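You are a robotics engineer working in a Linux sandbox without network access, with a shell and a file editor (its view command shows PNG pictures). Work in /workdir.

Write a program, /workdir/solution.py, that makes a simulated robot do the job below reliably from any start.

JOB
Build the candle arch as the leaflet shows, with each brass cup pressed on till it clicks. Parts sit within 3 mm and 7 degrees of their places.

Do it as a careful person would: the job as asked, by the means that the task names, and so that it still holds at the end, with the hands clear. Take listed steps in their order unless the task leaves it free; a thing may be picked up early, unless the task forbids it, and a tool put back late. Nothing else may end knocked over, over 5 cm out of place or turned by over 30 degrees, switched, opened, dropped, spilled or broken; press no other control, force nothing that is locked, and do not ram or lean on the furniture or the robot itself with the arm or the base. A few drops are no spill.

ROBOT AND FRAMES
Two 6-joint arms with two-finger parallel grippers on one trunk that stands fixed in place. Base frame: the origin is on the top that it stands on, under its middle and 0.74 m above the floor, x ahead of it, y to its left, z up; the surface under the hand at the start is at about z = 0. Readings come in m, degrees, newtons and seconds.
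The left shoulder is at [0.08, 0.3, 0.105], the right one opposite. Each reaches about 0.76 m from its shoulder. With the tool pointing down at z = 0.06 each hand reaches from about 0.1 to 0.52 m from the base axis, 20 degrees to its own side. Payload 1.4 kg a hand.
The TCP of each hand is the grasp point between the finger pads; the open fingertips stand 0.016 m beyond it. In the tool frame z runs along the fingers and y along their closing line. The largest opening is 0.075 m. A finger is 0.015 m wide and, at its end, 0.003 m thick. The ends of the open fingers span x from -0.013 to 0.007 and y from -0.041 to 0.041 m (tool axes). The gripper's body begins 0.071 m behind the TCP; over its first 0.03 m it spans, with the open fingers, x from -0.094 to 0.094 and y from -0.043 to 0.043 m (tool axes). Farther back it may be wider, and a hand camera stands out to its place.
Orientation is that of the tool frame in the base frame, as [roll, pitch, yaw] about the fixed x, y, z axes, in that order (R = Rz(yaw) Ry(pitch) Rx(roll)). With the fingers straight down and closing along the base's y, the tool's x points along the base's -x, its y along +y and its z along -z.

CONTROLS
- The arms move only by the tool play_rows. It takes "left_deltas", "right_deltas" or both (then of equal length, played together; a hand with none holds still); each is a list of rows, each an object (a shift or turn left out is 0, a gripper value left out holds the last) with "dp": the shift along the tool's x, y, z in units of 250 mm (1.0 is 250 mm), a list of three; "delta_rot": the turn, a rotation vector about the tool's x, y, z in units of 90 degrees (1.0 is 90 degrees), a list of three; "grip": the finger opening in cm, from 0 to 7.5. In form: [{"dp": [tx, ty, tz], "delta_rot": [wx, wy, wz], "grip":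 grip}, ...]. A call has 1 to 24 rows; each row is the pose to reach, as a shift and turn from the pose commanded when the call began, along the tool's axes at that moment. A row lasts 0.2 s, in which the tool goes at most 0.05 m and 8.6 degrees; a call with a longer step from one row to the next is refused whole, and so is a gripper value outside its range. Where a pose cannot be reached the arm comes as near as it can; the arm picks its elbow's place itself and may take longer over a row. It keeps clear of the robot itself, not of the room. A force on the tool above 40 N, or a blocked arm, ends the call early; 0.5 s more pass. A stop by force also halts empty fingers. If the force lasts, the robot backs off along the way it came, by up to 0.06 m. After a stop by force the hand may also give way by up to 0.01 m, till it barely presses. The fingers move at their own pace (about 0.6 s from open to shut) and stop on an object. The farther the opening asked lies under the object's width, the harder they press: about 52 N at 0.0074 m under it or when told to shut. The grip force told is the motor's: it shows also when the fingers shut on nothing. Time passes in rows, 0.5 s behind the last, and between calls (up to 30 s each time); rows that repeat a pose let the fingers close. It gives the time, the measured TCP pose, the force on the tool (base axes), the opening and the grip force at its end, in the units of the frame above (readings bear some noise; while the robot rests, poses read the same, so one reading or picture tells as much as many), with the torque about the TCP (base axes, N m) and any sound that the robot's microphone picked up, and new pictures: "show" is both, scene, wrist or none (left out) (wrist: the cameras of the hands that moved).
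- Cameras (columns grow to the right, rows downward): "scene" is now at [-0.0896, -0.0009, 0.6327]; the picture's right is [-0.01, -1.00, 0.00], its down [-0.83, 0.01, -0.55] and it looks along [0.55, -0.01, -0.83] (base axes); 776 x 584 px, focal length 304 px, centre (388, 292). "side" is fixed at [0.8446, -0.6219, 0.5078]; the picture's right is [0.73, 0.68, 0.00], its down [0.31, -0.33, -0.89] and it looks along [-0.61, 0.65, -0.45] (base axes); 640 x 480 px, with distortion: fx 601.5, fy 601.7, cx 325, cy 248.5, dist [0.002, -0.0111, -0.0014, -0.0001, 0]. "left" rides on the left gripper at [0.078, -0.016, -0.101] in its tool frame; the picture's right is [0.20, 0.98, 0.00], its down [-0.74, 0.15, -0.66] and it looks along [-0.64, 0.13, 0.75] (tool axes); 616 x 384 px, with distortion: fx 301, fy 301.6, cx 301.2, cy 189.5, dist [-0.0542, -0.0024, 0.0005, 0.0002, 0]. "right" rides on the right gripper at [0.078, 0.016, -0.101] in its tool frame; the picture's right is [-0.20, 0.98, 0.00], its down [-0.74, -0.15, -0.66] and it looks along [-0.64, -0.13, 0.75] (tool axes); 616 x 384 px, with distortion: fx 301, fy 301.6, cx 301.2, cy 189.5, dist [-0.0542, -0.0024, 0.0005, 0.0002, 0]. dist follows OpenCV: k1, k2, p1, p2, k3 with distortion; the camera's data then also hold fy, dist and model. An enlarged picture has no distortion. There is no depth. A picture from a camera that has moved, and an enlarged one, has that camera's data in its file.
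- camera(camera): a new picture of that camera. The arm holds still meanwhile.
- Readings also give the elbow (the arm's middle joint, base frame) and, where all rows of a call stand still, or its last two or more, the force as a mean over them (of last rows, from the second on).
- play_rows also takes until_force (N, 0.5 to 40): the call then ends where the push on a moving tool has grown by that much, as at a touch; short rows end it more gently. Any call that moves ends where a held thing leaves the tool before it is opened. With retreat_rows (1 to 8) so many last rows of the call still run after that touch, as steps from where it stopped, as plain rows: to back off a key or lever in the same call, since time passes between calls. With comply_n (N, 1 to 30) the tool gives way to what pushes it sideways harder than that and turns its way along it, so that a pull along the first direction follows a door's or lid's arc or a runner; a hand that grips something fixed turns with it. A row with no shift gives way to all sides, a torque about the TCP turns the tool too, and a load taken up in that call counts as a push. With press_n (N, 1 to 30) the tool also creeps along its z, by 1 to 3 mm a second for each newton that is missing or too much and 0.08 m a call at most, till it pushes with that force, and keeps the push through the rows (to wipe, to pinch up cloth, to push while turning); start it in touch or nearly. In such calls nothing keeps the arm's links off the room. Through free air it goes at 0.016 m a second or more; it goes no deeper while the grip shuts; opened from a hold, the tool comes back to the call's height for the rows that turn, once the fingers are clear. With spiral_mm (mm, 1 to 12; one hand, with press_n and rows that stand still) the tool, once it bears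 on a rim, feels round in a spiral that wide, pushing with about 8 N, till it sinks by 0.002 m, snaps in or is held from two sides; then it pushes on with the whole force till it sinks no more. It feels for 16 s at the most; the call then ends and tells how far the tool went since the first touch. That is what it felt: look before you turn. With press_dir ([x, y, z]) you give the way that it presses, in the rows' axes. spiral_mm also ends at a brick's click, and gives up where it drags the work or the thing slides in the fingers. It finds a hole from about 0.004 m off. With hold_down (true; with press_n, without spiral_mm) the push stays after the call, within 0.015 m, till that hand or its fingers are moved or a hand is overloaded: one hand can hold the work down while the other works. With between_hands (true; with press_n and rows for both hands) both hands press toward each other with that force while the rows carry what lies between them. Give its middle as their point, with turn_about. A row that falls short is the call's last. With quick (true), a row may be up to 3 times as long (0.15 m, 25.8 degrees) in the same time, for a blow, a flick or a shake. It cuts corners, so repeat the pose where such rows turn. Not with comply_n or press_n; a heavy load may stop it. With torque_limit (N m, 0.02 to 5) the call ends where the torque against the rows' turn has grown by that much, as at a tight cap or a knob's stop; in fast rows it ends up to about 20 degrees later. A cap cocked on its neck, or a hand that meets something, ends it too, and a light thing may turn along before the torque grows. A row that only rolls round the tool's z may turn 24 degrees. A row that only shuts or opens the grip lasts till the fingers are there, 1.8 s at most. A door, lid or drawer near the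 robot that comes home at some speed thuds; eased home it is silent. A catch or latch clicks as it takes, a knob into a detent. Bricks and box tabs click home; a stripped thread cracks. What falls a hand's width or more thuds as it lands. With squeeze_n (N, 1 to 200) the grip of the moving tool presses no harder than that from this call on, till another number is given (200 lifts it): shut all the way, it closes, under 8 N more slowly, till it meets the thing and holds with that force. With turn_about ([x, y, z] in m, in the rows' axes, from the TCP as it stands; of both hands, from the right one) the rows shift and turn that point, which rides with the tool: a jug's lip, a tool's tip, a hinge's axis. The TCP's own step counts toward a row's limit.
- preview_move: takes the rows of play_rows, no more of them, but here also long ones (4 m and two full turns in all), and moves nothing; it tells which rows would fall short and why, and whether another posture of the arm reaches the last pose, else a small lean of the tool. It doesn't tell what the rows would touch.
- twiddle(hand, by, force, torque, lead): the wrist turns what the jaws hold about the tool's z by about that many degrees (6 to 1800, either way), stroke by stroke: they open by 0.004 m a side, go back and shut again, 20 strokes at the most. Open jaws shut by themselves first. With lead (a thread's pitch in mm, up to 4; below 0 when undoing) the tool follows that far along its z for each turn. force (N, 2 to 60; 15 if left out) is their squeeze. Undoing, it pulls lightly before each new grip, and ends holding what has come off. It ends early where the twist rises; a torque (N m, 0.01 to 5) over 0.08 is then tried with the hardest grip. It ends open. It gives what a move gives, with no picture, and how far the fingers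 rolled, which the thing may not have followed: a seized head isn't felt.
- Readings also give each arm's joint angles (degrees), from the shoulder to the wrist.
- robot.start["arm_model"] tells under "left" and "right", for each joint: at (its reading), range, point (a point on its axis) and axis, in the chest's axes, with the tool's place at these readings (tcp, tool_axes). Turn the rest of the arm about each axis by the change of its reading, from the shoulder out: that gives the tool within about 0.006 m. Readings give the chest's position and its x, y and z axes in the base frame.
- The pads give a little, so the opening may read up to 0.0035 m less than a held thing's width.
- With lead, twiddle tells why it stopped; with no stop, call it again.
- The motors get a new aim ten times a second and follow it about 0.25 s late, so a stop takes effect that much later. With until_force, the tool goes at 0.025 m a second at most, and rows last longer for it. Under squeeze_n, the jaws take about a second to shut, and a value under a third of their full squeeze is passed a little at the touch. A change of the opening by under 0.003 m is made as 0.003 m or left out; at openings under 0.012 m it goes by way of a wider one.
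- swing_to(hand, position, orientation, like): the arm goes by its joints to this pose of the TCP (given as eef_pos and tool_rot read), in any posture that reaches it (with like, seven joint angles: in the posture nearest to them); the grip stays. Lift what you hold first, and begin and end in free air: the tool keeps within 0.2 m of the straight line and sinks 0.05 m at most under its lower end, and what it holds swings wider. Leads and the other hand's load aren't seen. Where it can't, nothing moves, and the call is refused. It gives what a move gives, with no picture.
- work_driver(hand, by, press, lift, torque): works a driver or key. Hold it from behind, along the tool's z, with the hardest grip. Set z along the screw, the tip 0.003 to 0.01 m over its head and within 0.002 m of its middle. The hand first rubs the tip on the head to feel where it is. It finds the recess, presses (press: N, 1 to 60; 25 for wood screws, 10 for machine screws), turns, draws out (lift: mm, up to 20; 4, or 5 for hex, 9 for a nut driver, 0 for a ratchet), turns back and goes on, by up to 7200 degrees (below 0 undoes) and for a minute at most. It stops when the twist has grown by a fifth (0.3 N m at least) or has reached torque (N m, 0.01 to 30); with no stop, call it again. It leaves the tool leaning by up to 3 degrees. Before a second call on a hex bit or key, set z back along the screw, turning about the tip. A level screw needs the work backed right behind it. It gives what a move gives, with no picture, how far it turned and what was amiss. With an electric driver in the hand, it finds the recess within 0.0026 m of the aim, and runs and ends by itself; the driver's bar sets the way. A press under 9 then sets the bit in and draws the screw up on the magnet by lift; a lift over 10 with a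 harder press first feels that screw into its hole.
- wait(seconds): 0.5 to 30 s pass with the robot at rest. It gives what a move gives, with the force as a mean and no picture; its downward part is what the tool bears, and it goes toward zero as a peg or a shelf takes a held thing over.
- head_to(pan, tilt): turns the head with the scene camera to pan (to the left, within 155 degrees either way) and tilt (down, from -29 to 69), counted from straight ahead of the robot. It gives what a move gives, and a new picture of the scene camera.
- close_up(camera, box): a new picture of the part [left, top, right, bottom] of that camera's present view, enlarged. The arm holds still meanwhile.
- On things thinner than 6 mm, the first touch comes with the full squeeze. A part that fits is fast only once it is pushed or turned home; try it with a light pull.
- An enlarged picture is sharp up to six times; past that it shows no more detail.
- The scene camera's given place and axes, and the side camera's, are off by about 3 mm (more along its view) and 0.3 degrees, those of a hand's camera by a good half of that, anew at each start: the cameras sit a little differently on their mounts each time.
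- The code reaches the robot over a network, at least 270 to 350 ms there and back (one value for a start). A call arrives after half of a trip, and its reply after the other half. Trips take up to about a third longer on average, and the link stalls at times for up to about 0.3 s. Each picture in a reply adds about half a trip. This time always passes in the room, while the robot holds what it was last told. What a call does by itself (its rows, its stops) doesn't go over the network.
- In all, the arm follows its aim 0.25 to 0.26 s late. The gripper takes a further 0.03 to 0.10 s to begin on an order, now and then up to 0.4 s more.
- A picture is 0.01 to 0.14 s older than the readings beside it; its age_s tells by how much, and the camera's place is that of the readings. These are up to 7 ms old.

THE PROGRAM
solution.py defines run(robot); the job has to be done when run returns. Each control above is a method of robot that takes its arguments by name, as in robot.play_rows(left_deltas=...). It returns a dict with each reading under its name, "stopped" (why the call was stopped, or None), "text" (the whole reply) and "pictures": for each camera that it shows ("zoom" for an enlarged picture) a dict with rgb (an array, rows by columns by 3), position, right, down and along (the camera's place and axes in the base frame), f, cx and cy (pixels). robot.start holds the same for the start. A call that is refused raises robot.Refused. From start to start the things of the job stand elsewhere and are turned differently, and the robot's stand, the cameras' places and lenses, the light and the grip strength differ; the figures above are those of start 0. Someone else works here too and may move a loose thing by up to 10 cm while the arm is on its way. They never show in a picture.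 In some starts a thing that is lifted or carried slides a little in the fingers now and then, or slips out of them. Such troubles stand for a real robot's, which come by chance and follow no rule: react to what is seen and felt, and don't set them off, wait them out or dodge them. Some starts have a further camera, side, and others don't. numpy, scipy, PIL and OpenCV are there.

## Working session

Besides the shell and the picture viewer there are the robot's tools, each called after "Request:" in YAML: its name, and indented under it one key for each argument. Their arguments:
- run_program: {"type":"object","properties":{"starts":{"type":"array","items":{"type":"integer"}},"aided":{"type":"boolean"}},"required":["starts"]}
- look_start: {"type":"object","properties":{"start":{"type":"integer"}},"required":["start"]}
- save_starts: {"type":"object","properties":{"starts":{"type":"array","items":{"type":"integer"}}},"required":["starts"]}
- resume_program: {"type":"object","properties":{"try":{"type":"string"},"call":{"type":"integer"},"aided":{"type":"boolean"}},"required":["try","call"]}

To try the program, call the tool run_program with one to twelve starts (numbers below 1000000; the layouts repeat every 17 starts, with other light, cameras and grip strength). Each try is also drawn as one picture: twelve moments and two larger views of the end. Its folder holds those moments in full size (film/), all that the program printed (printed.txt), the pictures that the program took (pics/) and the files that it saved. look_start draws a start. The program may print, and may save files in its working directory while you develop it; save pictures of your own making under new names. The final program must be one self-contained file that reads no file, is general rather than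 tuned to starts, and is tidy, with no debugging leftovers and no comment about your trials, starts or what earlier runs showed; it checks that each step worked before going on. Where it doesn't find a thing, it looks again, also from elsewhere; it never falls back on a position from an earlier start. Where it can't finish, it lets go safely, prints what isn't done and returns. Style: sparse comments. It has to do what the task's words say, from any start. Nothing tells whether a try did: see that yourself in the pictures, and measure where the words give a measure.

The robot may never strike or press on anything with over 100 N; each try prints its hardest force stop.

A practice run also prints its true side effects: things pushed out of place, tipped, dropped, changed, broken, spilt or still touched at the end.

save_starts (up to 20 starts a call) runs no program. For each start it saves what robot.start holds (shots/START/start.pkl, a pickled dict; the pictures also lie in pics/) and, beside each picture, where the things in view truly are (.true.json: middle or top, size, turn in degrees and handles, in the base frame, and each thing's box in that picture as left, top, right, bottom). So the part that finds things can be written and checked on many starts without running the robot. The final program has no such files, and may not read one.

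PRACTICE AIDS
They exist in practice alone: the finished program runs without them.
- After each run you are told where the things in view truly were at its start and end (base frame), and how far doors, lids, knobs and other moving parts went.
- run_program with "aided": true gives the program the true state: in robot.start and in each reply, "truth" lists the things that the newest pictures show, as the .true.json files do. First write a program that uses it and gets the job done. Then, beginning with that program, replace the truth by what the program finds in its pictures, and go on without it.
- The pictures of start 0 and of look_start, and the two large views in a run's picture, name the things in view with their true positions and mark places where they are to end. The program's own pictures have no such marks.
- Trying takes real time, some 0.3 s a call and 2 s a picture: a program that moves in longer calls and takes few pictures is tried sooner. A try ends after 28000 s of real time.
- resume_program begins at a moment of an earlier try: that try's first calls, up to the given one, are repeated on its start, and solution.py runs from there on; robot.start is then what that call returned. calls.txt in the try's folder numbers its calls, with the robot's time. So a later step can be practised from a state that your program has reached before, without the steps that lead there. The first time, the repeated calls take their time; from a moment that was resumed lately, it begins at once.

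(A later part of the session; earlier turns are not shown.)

```bash
cd /workdir; ls; ls dev runs; cat dev/core.py
```

```text
dev
pics
runs
shots
solution.py
start0
dev:
__pycache__
cal.pkl
core.py
footgeo.py
kerr.pkl
kerr.py
kfit.py
kfit2.py
kin.py
layouts.py
m.png
m0.png
m1.png
m2.png
m4.png
m5.png
m8.png
mont.py
mv.py
t1.py
vis0.py

runs:
002_start0
003_start0
004_start4
004_start5
004_start8
005_start4
006_start4
007_start5
import numpy as np, cv2, pickle
from scipy.spatial.transform import Rotation as Rot
np.set_printoptions(precision=4,suppress=True,linewidth=170)
def rpy(a): return Rot.from_euler('xyz',a,degrees=True).as_matrix()
def to_rpy(R): return Rot.from_matrix(R).as_euler('xyz',degrees=True)
def rv(v): return cv2.Rodrigues(np.asarray(v,float))[0]
def logR(R): return Rot.from_matrix(R).as_rotvec()
def T(R=np.eye(3),p=(0,0,0)):
    M=np.eye(4);M[:3,:3]=R;M[:3,3]=p;return M
def inv(M):
    return T(M[:3,:3].T,-M[:3,:3].T@M[:3,3])
def Rx(a): c,s=np.cos(a),np.sin(a);return np.array([[1,0,0],[0,c,-s],[0,s,c]])
def Ry(a): c,s=np.cos(a),np.sin(a);return np.array([[c,0,s],[0,1,0],[-s,0,c]])
def Rz(a): c,s=np.cos(a),np.sin(a);return np.array([[c,-s,0],[s,c,0],[0,0,1]])
D=np.pi/180
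DOWN=np.diag([-1.,1,-1])
def tool(p,yaw=0,tilt=0,roll=0):
    return T(Rz(yaw*D)@Ry(-tilt*D)@Rx(roll*D)@DOWN,p)
SIDE={'left':1,'right':-1}
def angles(hand,q):
    s=SIDE[hand]
    return np.array([-s*q[0],q[1],q[3]-90,q[4],s*(q[5]-90),-s*q[6]])*D
def chain(hand,a):
    M=T(Rz(a[0]),[.06,.3*SIDE[hand],0]);o=[M]
    for R,p in ((Ry(a[1]),[.02,0,.1049]),(Ry(a[2]),[0,0,.264]),(Ry(a[3]),[.245,0,.06]),(Rz(a[4]),[.074,0,0]),(Rx(a[5]),[0,0,0]),(Ry(np.pi/2),[.1663,0,-.044])):
        M=M@T(R,p);o.append(M)
    return o
def fk(hand,a): return chain(hand,a)[-1]
def ik(hand,M):
    R=M[:3,:3];W=M[:3,3]-R@[.044,0,.1663]-[.06,.3*SIDE[hand],.1049]
    a1=np.arctan2(W[1],W[0]);Q=Rz(-a1)@R@Ry(-np.pi/2)
    a5=np.arcsin(np.clip(Q[1,0],-1,1));ph=np.arctan2(-Q[2,0],Q[0,0]);a6=np.arctan2(-Q[1,2],Q[1,1])
    r=np.hypot(W[0],W[1])-.02-.074*np.cos(ph);z=W[2]+.074*np.sin(ph)
    l1,l2=.264,np.hypot(.245,.06);d=np.hypot(r,z)
    if d>l1+l2-1e-4: return None
    a2=np.arctan2(r,z)-np.arccos((l1*l1+d*d-l2*l2)/(2*l1*d))
    e=np.pi-np.arccos((l1*l1+l2*l2-d*d)/(2*l1*l2))
    a3=e-np.arctan2(.245,.06)
    return np.array([a1,a2,a3,ph-a2-a3,a5,a6])
def pose(r,h): return T(rpy(r[h+'_tool_rot']),r[h+'_eef_pos'])
def diff(A,B): return np.r_[(B[:3,3]-A[:3,3])*1000,logR(B[:3,:3]@A[:3,:3].T)/D]
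def row(C,M,grip=None):
    d=inv(C)@M
    o={'dp':(d[:3,3]/.25).tolist(),'delta_rot':(logR(d[:3,:3])/(np.pi/2)).tolist()}
    if grip is not None: o['grip']=grip
    return o
def interp(A,B,step=.03,ang=7):
    w=logR(B[:3,:3]@A[:3,:3].T);d=B[:3,3]-A[:3,3]
    n=max(1,int(np.ceil(max(np.linalg.norm(d)/step,np.linalg.norm(w)/D/ang))))
    return [T(rv(w*k/n)@A[:3,:3],A[:3,3]+d*k/n) for k in range(1,n+1)]
class Arm:
    def __init__(s,robot,h,log):
        s.robot,s.h,s.log=robot,h,log;s.r=robot.start;s.cmd=pose(s.r,h)
    def note(s,r,tag):
        s.r=r;s.log.append((tag,s.h,s.cmd.copy(),r));return r
    def swing(s,M,tag='swing'):
        r=s.robot.swing_to(hand=s.h,position=M[:3,3].tolist(),orientation=to_rpy(M[:3,:3]).tolist())
        s.cmd=M.copy();return s.note(r,tag)
    def play(s,Ms,grip=None,tag='',**kw):
        while Ms:
            part,Ms=Ms[:24],Ms[24:]
            k=dict(kw)
            if Ms: k.pop('show',None)
            r=s.robot.play_rows(**{s.h+'_deltas':[row(s.cmd,M,grip) for M in part]},**k)
            s.cmd=part[-1].copy()
            if r['stopped']: print('STOP',r['stopped']);break
        return s.note(r,tag)
    def go(s,M,hold=0,step=.03,**kw):
        return s.play(interp(s.cmd,M,step)+[M]*hold,**kw)
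    @property
    def now(s): return pose(s.r,s.h)
    @property
    def a(s): return angles(s.h,s.r[s.h+'_joint angles'])
LIM=np.array([[-148,148],[-88,118],[-88,85],[-88,88],[-88,88],[-118,118]])*D
def ok(h,M,m=3):
    a=ik(h,M)
    return a is not None and (a>LIM[:,0]+m*D).all() and (a<LIM[:,1]-m*D).all() and a[2]>-68*D
def cam_pose(p): return T(np.c_[p['right'],p['down'],p['along']],p['position'])
def mount(h):
    s=SIDE[h];r=np.array([.2*s,.98,0]);r/=np.linalg.norm(r);a=np.array([-.64,.13*s,.75]);a-=r*(a@r);a/=np.linalg.norm(a)
    return T(np.c_[r,np.cross(a,r),a],[.078,-.016*s,-.101])
class CalArm(Arm):
    off=np.zeros(6)
    def c(s,M): return fk(s.h,ik(s.h,M)-s.off)
    @property
    def true(s): return fk(s.h,ik(s.h,s.now)+s.off)
    def to(s,M,**kw): return s.go(s.c(M),**kw)
    def sw(s,M): return s.swing(s.c(M))
    def park(s):
        s.swing(fk(s.h,np.array([ik(s.h,s.cmd)[0]/D,0,-5,65,0,0])*D))
        s.swing(fk(s.h,np.array([SIDE[s.h]*75,-10,-5,65,0,0])*D))
    def grip(s,g,**kw): return s.play([s.cmd],grip=g,**kw)
def zoom(robot,log,cam,p,point,k,tag):
    c=inv(cam_pose(p))@np.r_[point,1];u=c[:2]/c[2]*p['f']+[p['cx'],p['cy']];H,W=p['rgb'].shape[:2]
    w,h=W/k/2,H/k/2;u=np.clip(u,[w,h],[W-w,H-h])
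    r=robot.close_up(camera=cam,box=[int(u[0]-w),int(u[1]-h),int(u[0]+w),int(u[1]+h)]);log.append((tag,cam,None,r));return r
def jpath(h,A,B,step=.04,ang=7.5):
    a,b=ik(h,A),ik(h,B)
    for n in range(1,200):
        P=[A]+[fk(h,a+(b-a)*k/n) for k in range(1,n+1)]
        d=np.array([diff(p,q) for p,q in zip(P,P[1:])])
        if np.linalg.norm(d[:,:3],axis=1).max()<step*1000 and np.linalg.norm(d[:,3:],axis=1).max()<ang: return P[1:]
AX=[2,1,1,1,2,0]
def jac(h,a,p=(0,0,0)):
    c=chain(h,a);e=(c[-1]@np.r_[p,1])[:3];return np.array([np.r_[np.cross(c[j][:3,AX[j]],e-c[j][:3,3]),c[j][:3,AX[j]]] for j in range(6)]).T
```

```bash
cd /workdir; cat dev/vis0.py; cat dev/mv.py; cat dev/layouts.py; cat solution.py
```

```text
from core import *
class Pic:
    def __init__(s,p):
        s.K=np.array([[p['f'],0,p['cx']],[0,p.get('fy',p['f']),p['cy']],[0,0,1.]])
        s.K[:2,2]+=G["pp"];s.dist=np.array(p['dist'],float) if 'dist' in p else np.zeros(5)
        s.rgb=p['rgb'];s.pose=cam_pose(p)
        u,_,vt=np.linalg.svd(s.pose[:3,:3]);s.pose[:3,:3]=u@vt
        s.h,s.w=s.rgb.shape[:2]
        s.log=cv2.GaussianBlur(np.log(s.rgb.astype(np.float32)+25),(0,0),.7);s.lin=cv2.GaussianBlur((s.rgb.astype(np.float32)/255)**2.2,(0,0),.6)
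    def px(s,c):
        z=np.maximum(c[...,2],1e-3);x,y=c[...,0]/z,c[...,1]/z;r=np.minimum(x*x+y*y,2.5);k=s.dist
        g=1+k[0]*r+k[1]*r*r
        return np.stack([(x*g+2*k[2]*x*y+k[3]*(r+2*x*x))*s.K[0,0]+s.K[0,2],(y*g+k[2]*(r+2*y*y)+2*k[3]*x*y)*s.K[1,1]+s.K[1,2]],-1)
    def sample(s,uv,img=None):
        uv=uv.astype(np.float32)
        return cv2.remap(s.log if img is None else img,uv[...,0],uv[...,1],cv2.INTER_LINEAR,borderMode=cv2.BORDER_REPLICATE)
G=dict(zb=.003,yh=.017,r=.0062,ys=-.027,sw=.0166,sd=.0126,pp=0)
def app(M,p): return p@M[:3,:3].T+M[:3,3]
def seg(a,b,step):
    a,b=np.array(a,float),np.array(b,float);L=np.linalg.norm(b-a);n=max(2,int(L/step))
    t=(np.arange(n)+.5)/n
    return a+t[:,None]*(b-a),np.tile((b-a)/L,(n,1))
def rect(cx,cy,w,d,z,step):
    c=[(cx-w/2,cy-d/2,z),(cx+w/2,cy-d/2,z),(cx+w/2,cy+d/2,z),(cx-w/2,cy+d/2,z)]
    return [seg(c[i],c[(i+1)%4],step) for i in range(4)]
def circ(cx,cy,r,z,n):
    a=np.arange(n)*2*np.pi/n
    return np.c_[cx+r*np.cos(a),cy+r*np.sin(a),np.full(n,z)],np.c_[-np.sin(a),np.cos(a),0*a]
def foot_edges(eye):
    E=[];kind=[]
    def add(e,k): E.append(e);kind.append(np.full(len(e[0]),k))
    for x in np.arange(-2,3)*.06: add(circ(x,G["yh"],G["r"],.028,16),1)
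    for x in (-.09,0,.09):
        for e in rect(x,G["ys"],G["sw"],G["sd"],.028,.003): add(e,1)
    for e,b,n,d in zip(rect(0,0,.31,.09,.028,.005),rect(0,0,.31,.09,G["zb"],.005),([0,-1],[1,0],[0,1],[-1,0]),(.045,.155,.045,.155)):
        if eye[:2]@n>d: add(b,2)
        else: add(e,2)
    return np.vstack([e[0] for e in E]),np.vstack([e[1] for e in E]),np.concatenate(kind)
def response(pic,uv,n,kind,offs):
    t=np.c_[n[:,1],-n[:,0]]
    P=uv[:,None]+n[:,None]*offs[None,:,None]
    g=sum(pic.sample(P+n[:,None]*.8+t[:,None]*k,pic.lin)-pic.sample(P-n[:,None]*.8+t[:,None]*k,pic.lin) for k in (-1,0,1))/3
    g=g/(pic.sample(P,pic.lin).mean((1,2),keepdims=True)+.005)/2.2
    return score(g,kind)
def score(g,kind):
    k=kind.reshape((-1,)+(1,)*(g.ndim-2))
    return np.where(k==1,g.mean(-1),np.where(k==2,1.5*(g[...,0]-g[...,1]),np.abs(g.mean(-1))))
def fit_foot(pic,M,wide=45):
    # M: foot in camera
    P,Tn,kind=foot_edges(inv(M)[:3,3])
    def proj(M):
        c=app(M,P);uv=pic.px(c);t=pic.px(c+Tn@M[:3,:3].T*1e-4)-uv;t/=np.linalg.norm(t,axis=1)[:,None]+1e-12
        return c,uv,np.c_[-t[:,1],t[:,0]]
    if wide:
        c,uv,n=proj(M)
        gx=cv2.Sobel(cv2.GaussianBlur(pic.log,(0,0),2),-1,1,0)/4;gy=cv2.Sobel(cv2.GaussianBlur(pic.log,(0,0),2),-1,0,1)/4
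        ws=np.array([[a,b,g] for a in np.arange(-7,7.1,.6) for b in np.arange(-7,7.1,.6) for g in (-4,-2,0,2,4)])*D
        Rs=Rot.from_rotvec(ws).as_matrix()
        U=pic.px(np.einsum('kij,nj->nki',Rs,c))
        g=pic.sample(U,gx)*n[:,0,None,None]+pic.sample(U,gy)*n[:,1,None,None]
        ins=(U[...,0]>0)&(U[...,0]<pic.w)&(U[...,1]>0)&(U[...,1]<pic.h)
        sc=(np.clip(score(g,kind),0,.12)*ins).sum(0)
        M=T(Rs[sc.argmax()])@M
    for R,sig in ((10,5),(8,3),(5,2),(3,1),(2,.6),(2,.4)):
        c,uv,n=proj(M);offs=np.arange(-R,R+.01,.5)
        s=response(pic,uv,n,kind,offs)
        i=np.clip((np.maximum(s,0)*np.exp(-.5*(offs/R*1.2)**2)).argmax(1),1,len(offs)-2);j=np.arange(len(i))
        a,b,d=s[j,i-1],s[j,i],s[j,i+1]
        e=offs[i]+.5*np.clip(.5*(a-d)/np.minimum(a-2*b+d,-1e-6),-1,1)
        w0=np.clip((b-.04)/.08,0,1)*(uv[:,0]>3)*(uv[:,0]<pic.w-3)*(uv[:,1]>3)*(uv[:,1]<pic.h-3)*(c[:,2]>.03)
        J=np.stack([((pic.px(c+(np.eye(3)[k]*1e-5 if k<3 else np.cross(np.eye(3)[k-3],c)*1e-5) if k<3 else c+np.cross(np.eye(3)[k-3],c)*1e-5)-uv)*n).sum(1)/1e-5 for k in range(6)],1)
        x=np.zeros(6)
        for it in range(8):
            r=e-J@x;w=w0/(1+(r/sig)**2)**2
            H=J.T@(J*w[:,None])/sig**2+np.diag([1e4]*3+[400]*3)
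            x=np.linalg.solve(H,J.T@(w*e)/sig**2)
        M=T(rv(x[3:]),x[:3])@M
    c,uv,n=proj(M)
    return M,H,(w>.3),uv,np.sqrt((w*r*r).sum()/w.sum()),w0
import sys,cv2,numpy as np
def montage(ims,cols,out,scale=1,labels=None):
    ims=[cv2.resize(i,None,fx=scale,fy=scale,interpolation=cv2.INTER_AREA if scale<1 else cv2.INTER_CUBIC) for i in ims]
    h=max(i.shape[0] for i in ims);w=max(i.shape[1] for i in ims)
    rows=(len(ims)+cols-1)//cols
    M=np.zeros((rows*h,cols*w,3),np.uint8)
    for k,i in enumerate(ims):
        i=i.copy()
        if labels: cv2.putText(i,str(labels[k]),(4,16),0,.55,(0,255,255),2)
        M[k//cols*h:k//cols*h+i.shape[0],k%cols*w:k%cols*w+i.shape[1]]=i
    cv2.imwrite(out,M)
if __name__=='__main__':
    fs=sys.argv[3:]
    montage([cv2.imread(f) for f in fs],int(sys.argv[1]),'/workdir/dev/m.png',float(sys.argv[2]),[f.split('/')[-1][:-4] for f in fs])
import json,glob,pickle,numpy as np,cv2,os
for s in range(17):
    things={}
    for f in glob.glob(f'shots/{s}/pics/*.true.json'):
        for t in json.load(open(f))['things']:
            things[(t['name'],tuple(t['centre']))]=t
    st=pickle.load(open(f'shots/{s}/start.pkl','rb'))
    print('START',s,list(st['pictures']), st['left_eef_pos'],st['right_eef_pos'],st['head pan, tilt'], st['pictures']['scene']['position'], st['pictures']['scene']['f'],st['pictures']['scene']['rgb'].shape, st['pictures']['left']['rgb'].shape,st['pictures']['left']['f'])
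    for k,t in sorted(things.items()):
        print('   ',t['name'][:14],t['centre'],t['yaw'],t['tilt'],t['foot_top_z'][0],end=';')
    print()
import sys,os,time
sys.path.insert(0,'/workdir/dev')
from core import *
def run(robot):
    log=[];cal=pickle.load(open('/workdir/dev/cal.pkl','rb'))
    L=CalArm(robot,'left',log);L.off=cal[5,'left'][:6]*D
    def rep(tag):
        a=ik('left',L.now);r=L.r;F=np.r_[r['left_wrist_force'],r['left_wrist_torque']]
        print(tag,'dq',((a-ik('left',L.cmd))/D).round(2),'tau',(jac('left',a,[0,0,.016])[:3].T@F[:3]).round(2),'F',F[:3],'p',(L.true[:3,3]*1000).round(1),r['stopped'])
    try:
        L.to(tool([.38,.29,.17],0,15));L.play(jpath('left',L.cmd,L.c(tool([.22,.02,.15],-60,15))),grip=0)
        for yaw,tilt,roll in ((-60,10,0),(-60,35,0),(-60,10,25),(-20,10,-20)):
            G=tool([.22,.02,.017],yaw,tilt,roll)
            L.to(T(p=[0,0,.02])@G);L.to(G,step=.01,hold=1);rep('touch')
            for d in (4,8,12):
                L.to(T(p=[0,0,-d/1000])@G,step=.002,hold=2);rep(f'{yaw,tilt,roll} {d}')
                if L.r['left_wrist_force'][2]>22: break
            L.note(robot.wait(seconds=3),'w');rep('wait')
            L.to(T(p=[0,0,.02])@G,hold=1);rep('up')
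        G=tool([.22,.02,.025],-60,35)
        L.to(G);r=L.play([L.cmd]*10,press_n=20,press_dir=(L.cmd[:3,:3].T@[0,0,-1]).tolist());rep('press_n');print(r['text'][-900:])
        r=L.play([L.cmd]*2);rep('after')
        L.swing(L.c(T(p=[0,0,.005])@G));rep('swing')
        r=L.to(T(p=[0,0,-.03])@G,step=.004,until_force=6);rep('until');print(r['text'][-500:])
        r=L.play([L.cmd]*2);rep('after')
        r=L.go(T(p=[0,0,.05])@L.cmd);rep('after')
    finally:
        pickle.dump(log,open('log.pkl','wb'))
```

```bash
cd /workdir; python3 dev/layouts.py | cut -c1-1400 | head -12; cat dev/kfit2.py | head -80; ls shots/0 shots/0/pics; cat shots/0/pics/*scene*.true.json | head -c 2500
```

```text
START 0 ['scene', 'right', 'left', 'side'] [0.399, 0.2972, 0.1361] [0.397, -0.2974, 0.1315] [-0.8, 56.6] [-0.0896 -0.0009  0.6327] 304.0 (584, 776, 3) (384, 616, 3) 301.0
    arch candle [0.412, -0.379, 0.052] -93.0 0 0.008;    arch candle [0.414, -0.331, 0.052] -93.0 0 0.008;    arch candle [0.417, -0.283, 0.052] -93.0 0 0.008;    arch candle [0.419, -0.235, 0.052] -93.0 0 0.008;    arch candle [0.422, -0.187, 0.052] -93.0 0 0.008;    brass candle c [0.16, -0.371, 0.014] -97.0 0 0.0;    brass candle c [0.279, -0.194, 0.022] -93.0 0 0.008;    candle arch fo [0.35, 0.021, 0.014] -85.0 0 0.0;    medium column [0.328, 0.192, 0.029] 3.0 54 -0.003;    medium column [0.367, 0.265, 0.047] 146.0 0 0.008;    short column [0.239, 0.215, 0.027] 50.0 0 0.0;    short column [0.396, 0.473, 0.027] 143.0 0 0.0;    tall column [0.34, 0.345, 0.06] -90.0 0 0.008;    wooden heart [0.272, 0.265, 0.034] -90.0 0 0.008;    wooden heart [0.272, 0.425, 0.034] -90.0 0 0.008;    wooden star [0.272, 0.345, 0.039] -90.0 0 0.008;
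START 1 ['scene', 'right', 'left', 'side'] [0.3989, 0.2974, 0.1265] [0.3972, -0.298, 0.1315] [-8.2, 52.2] [-0.0859 -0.0107  0.6383] 377.2 (584, 776, 3) (384, 616, 3) 301.0
    arch candle [0.41, -0.481, 0.052] -90.0 0 0.008;    arch candle [0.41, -0.433, 0.052] -90.0 0 0.008;    arch candle [0.41, -0.385, 0.052] -90.0 0 0.008;    arch candle [0.41, -0.337, 0.052] -90.0 0 0.008;    arch candle [0.41, -0.289, 0.052] -90.0 0 0.008;    brass candle c [0.195, -0.34, 0.014] -128.0 0 0.0;    brass candle c [0.255, -0.267, 0.022] -113.0 0 0.008;    candle arch fo [0.324, -0.069, 0.014] -93.0 0 0.0;    medium column [0.419, 0.128, 0.039] -140.0 0 0.0;    medium column [0.421, 0.371, 0.047] 133.0 0 0.008;    short column [0.356, 0.226, 0.035] 132.0 0 0.008;    short column [0.363, 0.326, 0.035] -6.0 0 0.008;    tall column [0.335, 0.283, 0.06] -90.0 0 0.008;    wooden heart [0.267, 0.203, 0.034] -90.0 0 0.008;    wooden heart [0.267, 0.363, 0.034] -90.0 0 0.008;    wooden star [0.267, 0.283, 0.039] -90.0 0 0.008;
START 2 ['scene', 'right', 'left', 'side'] [0.3985, 0.2973, 0.1263] [0.1577, -0.5384, 0.131] [-20.4, 58.4] [-0.0959 -0.0238  0.6304] 317.8 (584, 776, 3) (384, 616, 3) 301.0
    arch candle [0.41, -0.581, 0.052] -90.0 0 0.008;    arch candle [0.41, -0.533, 0.052] -90.0 0 0.008;    arch candle [0.41, -0.485, 0.052] -90.0 0 0.008;    arch candle [0.41, -0.437, 0.052] -90.0 0 0.008;    arch candle [0.41, -0.389, 0.052] -90.0 0 0.008;    brass candle c [0.11, -0.454, 0.014] 88.0 0 0.0;    brass candle c [0.268, -0.403, 0.022] -90.0 0 0.008;    candle arch fo [0.287, -0.16, 0.014] -38.0 0 0.0;    medium column [0.384, 0.075, 0.047] 159.0 0 0.008;    medium column [0.418, 0.138, 0.047] 20.0 0 0.008;    short column [0.34, 0.06, 0.035] -90.0 0 0.008;    short column [0.485, 0.252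, 0.011] -91.0 90 -0.004;    tall column [0.34, 0.145, 0.06] -90.0 0 0.008;    wooden heart [0.272, 0.065, 0.034] -90.0 0 0.008;    wooden heart [0.272, 0.225, 0.034] -90.0 0 0.008;    wooden star [0.272, 0.145, 0.039] -90.0 0 0.008;
START 3 ['scene', 'right', 'left', 'side'] [0.3992, 0.2974, 0.122] [0.3977, -0.2977, 0.1313] [4.2, 59.4] [-0.0929  0.0049  0.6293] 342.4 (584, 776, 3) (384, 616, 3) 301.0
    arch candle [0.41, -0.381, 0.052] -90.0 0 0.008;    arch candle [0.41, -0.333, 0.052] -90.0 0 0.008;    arch candle [0.41, -0.285, 0.052] -90.0 0 0.008;    arch candle [0.41, -0.237, 0.052] -90.0 0 0.008;    arch candle [0.41, -0.189, 0.052] -90.0 0 0.008;    brass candle c [0.214, -0.357, 0.014] 114.0 0 0.0;    brass candle c [0.236, -0.191, 0.022] -54.0 0 0.008;    candle arch fo [0.293, 0.02, 0.014] 178.0 0 0.0;    medium column [0.246, 0.215, 0.039] -106.0 0 0.0;    medium column [0.423, 0.445, 0.047] -69.0 0 0.008;    short column [0.313, 0.447, 0.035] 31.0 0 0.008;    short column [0.387, 0.346, 0.035] -168.0 0 0.008;    tall column [0.34, 0.345, 0.06] -90.0 0 0.008;    wooden heart [0.272, 0.265, 0.034] -90.0 0 0.008;    wooden heart [0.272, 0.425, 0.034] -90.0 0 0.008;    wooden star [0.272, 0.345, 0.039] -90.0 0 0.008;
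START 4 ['scene', 'right', 'left', 'side'] [0.3992, 0.2974, 0.1238] [0.3993, -0.2975, 0.1311] [4.4, 53.2] [-0.0863  0.0057  0.6369] 293.8 (584, 776, 3) (384, 616, 3) 301.0
    arch candle [0.41, -0.381, 0.052] -90.0 0 0.008;    arch candle [0.41, -0.333, 0.052] -90.0 0 0.008;    arch candle [0.41, -0.285, 0.052] -90.0 0 0.008;    arch candle [0.41, -0.237, 0.052] -90.0 0 0.008;    arch candle [0.41, -0.189, 0.052] -90.0 0 0.008;    brass candle c [0.243, -0.289, 0.022] 38.0 0 0.008;    brass candle c [0.256, -0.17, 0.022] 76.0 0 0.008;    candle arch fo [0.287, -0.001, 0.014] -172.0 0 0.0;    medium column [0.337, 0.401, 0.047] 145.0 0 0.008;    medium column [0.409, 0.271, 0.047] 114.0 0 0.008;    short column [0.352, 0.317, 0.035] -106.0 0 0.008;    short column [0.375, 0.214, 0.027] -31.0 0 0.0;    tall column [0.341, 0.36, 0.06] -93.0 0 0.008;    wooden heart [0.268, 0.284, 0.034] -93.0 0 0.008;    wooden heart [0.278, 0.444, 0.034] -93.0 0 0.008;    wooden star [0.273, 0.364, 0.039] -93.0 0 0.008;
START 5 ['scene', 'right', 'left', 'side'] [0.3995, 0.2974, 0.1117] [0.3992, -0.2975, 0.1312] [4.8, 54.8] [-0.0879  0.0061  0.6349] 359.8 (584, 776, 3) (384, 616, 3) 301.0
    arch candle [0.41, -0.381, 0.052] -90.0 0 0.008;    arch candle [0.41, -0.333, 0.052] -90.0 0 0.008;    arch candle [0.41, -0.285, 0.052] -90.0 0 0.008;    arch candle [0.41, -0.237, 0.052] -90.0 0 0.008;    arch candle [0.41, -0.189, 0.052] -90.0 0 0.008;    brass candle c [0.181, -0.306, 0.014] 130.0 0 0.0;    brass candle c [0.324, -0.168, 0.022] -148.0 0 0.008;    candle arch fo [0.341, 0.042, 0.014] -94.0 0 0.0;    medium column [0.411, 0.345, 0.047] -170.0 0 0.008;    medium column [0.437, 0.433, 0.047] 41.0 0 0.008;    short column [0.228, 0.47, 0.027] 173.0 0 0.0;    short column [0.395, 0.23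, 0.035] 19.0 0 0.008;    tall column [0.34, 0.345, 0.06] -90.0 0 0.008;    wooden heart [0.272, 0.265, 0.034] -90.0 0 0.008;    wooden heart [0.272, 0.425, 0.034] -90.0 0 0.008;    wooden star [0.272, 0.345, 0.039] -90.0 0 0.008;
import sys;sys.path.insert(0,'/workdir/dev')
from core import *
from scipy.optimize import least_squares
data=pickle.load(open('dev/kerr.pkl','rb'));out={}
for (s,h),V in data.items():
    V=[v for v in V if v[5]>140]
    def err(x,v):
        F=T(p=np.r_[x[12:15]]/1000)@v[6]@T(rv(x[15:18]*D))
        d=v[2]@inv(inv(fk(h,v[0]+x[:6]*D)@v[4]@T(rv(x[6:9]*D),x[9:12]/1000))@F)
        return np.r_[d[:3,3],logR(d[:3,:3])]
    sg=np.array([4]*6+[.2]*3+[2]*3+[.4,.4,.1,.01,.01,.3])
    def res(x):
        return np.r_[np.concatenate([np.linalg.solve(np.linalg.cholesky(np.linalg.inv(v[3])*4+np.diag([.0006**2]*3+[(.12*D)**2]*3)),err(x,v)) for v in V]),x/sg]
    x=least_squares(res,np.zeros(18),loss='soft_l1').x;out[s,h]=x;print(s,h,x.round(2))
pickle.dump(out,open('dev/cal.pkl','wb'))
shots/0:
pics
start.pkl

shots/0/pics:
000_left.json
000_left.png
000_left.true.json
000_right.json
000_right.png
000_right.true.json
000_scene.json
000_scene.png
000_scene.true.json
000_side.json
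000_side.png
000_side.true.json
{"time_s": 0.0, "things": [{"name": "candle arch foot", "centre": [0.35, 0.021, 0.014], "size": [0.31, 0.09, 0.028], "yaw": -85.0, "tilt": 0, "foot_top_z": [0.0, 0.028], "box": [309, 261, 440, 305]}, {"name": "short column", "centre": [0.396, 0.473, 0.027], "size": [0.022, 0.021, 0.054], "yaw": 143.0, "tilt": 0, "foot_top_z": [0.0, 0.054], "box": [193, 258, 202, 274]}, {"name": "medium column", "centre": [0.328, 0.192, 0.029], "size": [0.022, 0.021, 0.078], "yaw": 3.0, "tilt": 54, "foot_top_z": [-0.003, 0.062], "box": [290, 278, 315, 294]}, {"name": "tall column", "centre": [0.34, 0.345, 0.06], "size": [0.022, 0.021, 0.104], "yaw": -90.0, "tilt": 0, "foot_top_z": [0.008, 0.112], "box": [221, 260, 245, 288]}, {"name": "medium column", "centre": [0.367, 0.265, 0.047], "size": [0.022, 0.021, 0.078], "yaw": 146.0, "tilt": 0, "foot_top_z": [0.008, 0.087], "box": [264, 258, 280, 281]}, {"name": "short column", "centre": [0.239, 0.215, 0.027], "size": [0.022, 0.021, 0.054], "yaw": 50.0, "tilt": 0, "foot_top_z": [0.0, 0.054], "box": [280, 312, 293, 328]}, {"name": "wooden heart", "centre": [0.272, 0.425, 0.034], "size": [0.042, 0.012, 0.052], "yaw": -90.0, "tilt": 0, "foot_top_z": [0.008, 0.06]}, {"name": "wooden star", "centre": [0.272, 0.345, 0.039], "size": [0.046, 0.012, 0.062], "yaw": -90.0, "tilt": 0, "foot_top_z": [0.008, 0.07], "box": [217, 297, 239, 312]}, {"name": "wooden heart", "centre": [0.272, 0.265, 0.034], "size": [0.042, 0.012, 0.052], "yaw": -90.0, "tilt": 0, "foot_top_z": [0.008, 0.06], "box": [254, 298, 274, 312]}, {"name": "arch candle", "centre": [0.422, -0.187, 0.052], "size": [0.02, 0.02, 0.088], "yaw": -93.0, "tilt": 0, "foot_top_z": [0.008, 0.096], "box": [450, 236, 463, 260]}, {"name": "arch candle", "centre": [0.419, -0.235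, 0.052], "size": [0.02, 0.02, 0.088], "yaw": -93.0, "tilt": 0, "foot_top_z": [0.008, 0.096], "box": [469, 237, 483, 261]}, {"name": "arch candle", "centre": [0.417, -0.283, 0.052], "size": [0.02, 0.02, 0.088], "yaw": -93.0, "tilt": 0, "foot_top_z": [0.008, 0.096], "box": [487, 238, 503, 262]}, {"name": "arch candle", "centre": [0.414, -0.331, 0.052], "size": [0.02, 0.02, 0.088], "yaw": -93.0, "tilt": 0, "foot_top_z": [0.008, 0.096], "box": [506, 238, 523, 262]}, {"name": "arch candle", "centre": [0.412, -0.379, 0.052], "size": [0.02, 0.02, 0.088], "yaw": -93.0, "tilt": 0, "foot_top_z": [0.008, 0.096], "box": [525, 239, 543, 263]}, {"name": "brass candle cup", "centre": [0.279, -0.194, 0.022], "size": [0.04, 0.039, 0.Exception ignored on flushing sys.stdout:
BrokenPipeError: [Errno 32] Broken pipe
```

View /workdir/start0/pics/000_scene.png

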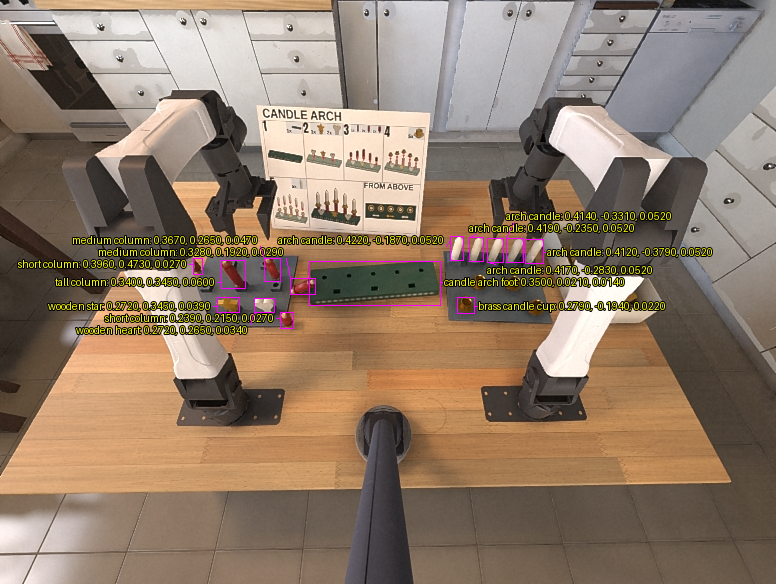

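View /workdir/start0/pics/000_side.png

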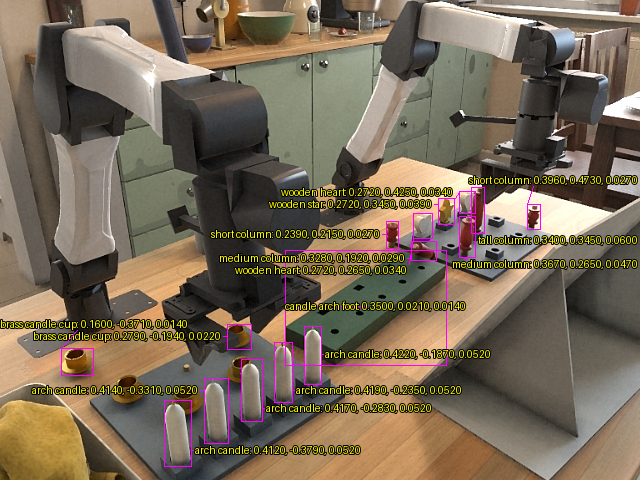

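```bash
cd /workdir; ls runs/006_start4/pics | tr '\n' ' '; python3 -c "
import pickle
L=pickle.load(open('runs/006_start4/log.pkl','rb'))
for i,(t,h,c,r) in enumerate(L):
    if r.get('pictures'): print(i,t,h,list(r['pictures']),end=' | ')
"
```

```text
000_left.json 000_left.png 000_right.json 000_right.png 000_scene.json 000_scene.png 000_side.json 000_side.png 006_side.json 006_side.png 007_zoom.json 007_zoom.png 008_zoom.json 008_zoom.png 012_left.json 012_left.png 013_left.json 013_left.png 014_left.json 014_left.png 016_left.json 016_left.png 017_zoom.json 017_zoom.png 022_zoom.json 022_zoom.png 032_left.json 032_left.png 033_left.json 033_left.png 035_left.json 035_left.png 036_left.json 036_left.png 037_zoom.json 037_zoom.png 043_zoom.json 043_zoom.png 053_left.json 053_left.png 054_left.json 054_left.png 055_left.json 055_left.png 057_left.json 057_left.png 058_zoom.json 058_zoom.png 064_zoom.json 064_zoom.png 076_left.json 076_left.png 077_zoom.json 077_zoom.png 078_zoom.json 078_zoom.png 081_left.json 081_left.png 082_zoom.json 082_zoom.png 083_zoom.json 083_zoom.png 087_left.json 087_left.png 088_zoom.json 088_zoom.png 089_zoom.json 089_zoom.png 091_left.json 091_left.png 093_zoom.json 093_zoom.png 094_zoom.json 094_zoom.png 100_right.json 100_right.png 101_right.json 101_right.png 102_right.json 102_right.png 103_right.json 103_right.png 105_zoom.json 105_zoom.png 109_zoom.json 109_zoom.png 119_right.json 119_right.png 120_right.json 120_right.png 121_right.json 121_right.png 122_right.json 122_right.png 123_zoom.json 123_zoom.png 128_zoom.json 128_zoom.png 4 side None ['side'] | 5 trayL scene ['zoom'] | 6 trayR scene ['zoom'] | 9 short_hover left ['left'] | 10 short_at left ['left'] | 11 short_grip left ['left'] | 12 short_lift left ['left'] | 13 short_inhand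 left ['zoom'] | 17 short_prof scene ['zoom'] | 25 medium_hover left ['left'] | 26 medium_at left ['left'] | 27 medium_grip left ['left'] | 28 medium_lift left ['left'] | 29 medium_inhand left ['zoom'] | 33 medium_prof scene ['zoom'] | 41 star_hover left ['left'] | 42 star_at left ['left'] | 43 star_grip left ['left'] | 44 star_lift left ['left'] | 45 star_inhand left ['zoom'] | 49 star_prof scene ['zoom'] | 57 gripperA left ['left'] | 58 gzA scene ['zoom'] | 59 gsA side ['zoom'] | 61 gripperB left ['left'] | 62 gzB scene ['zoom'] | 63 gsB side ['zoom'] | 66 gripperA left ['left'] | 67 gzA scene ['zoom'] | 68 gsA side ['zoom'] | 70 gripperB left ['left'] | 71 gzB scene ['zoom'] | 72 gsB side ['zoom'] | 77 cup_hover right ['right'] | 78 cup_at right ['right'] | 79 cup_grip right ['right'] | 80 cup_lift right ['right'] | 81 cup_inhand right ['zoom'] | 85 cup_prof scene ['zoom'] | 93 candle_hover right ['right'] | 94 candle_at right ['right'] | 95 candle_grip right ['right'] | 96 candle_lift right ['right'] | 97 candle_inhand right ['zoom'] | 101 candle_prof scene ['zoom'] | 
```

```bash
cd /workdir/runs/006_start4/pics; python3 /workdir/dev/mv.py 3 0.85 012_left.png 013_left.png 016_left.png 053_left.png 057_left.png 100_right.png 102_right.png 103_right.png 122_right.png 007_zoom.png 008_zoom.png 077_zoom.png
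```

```text
(no output)
```

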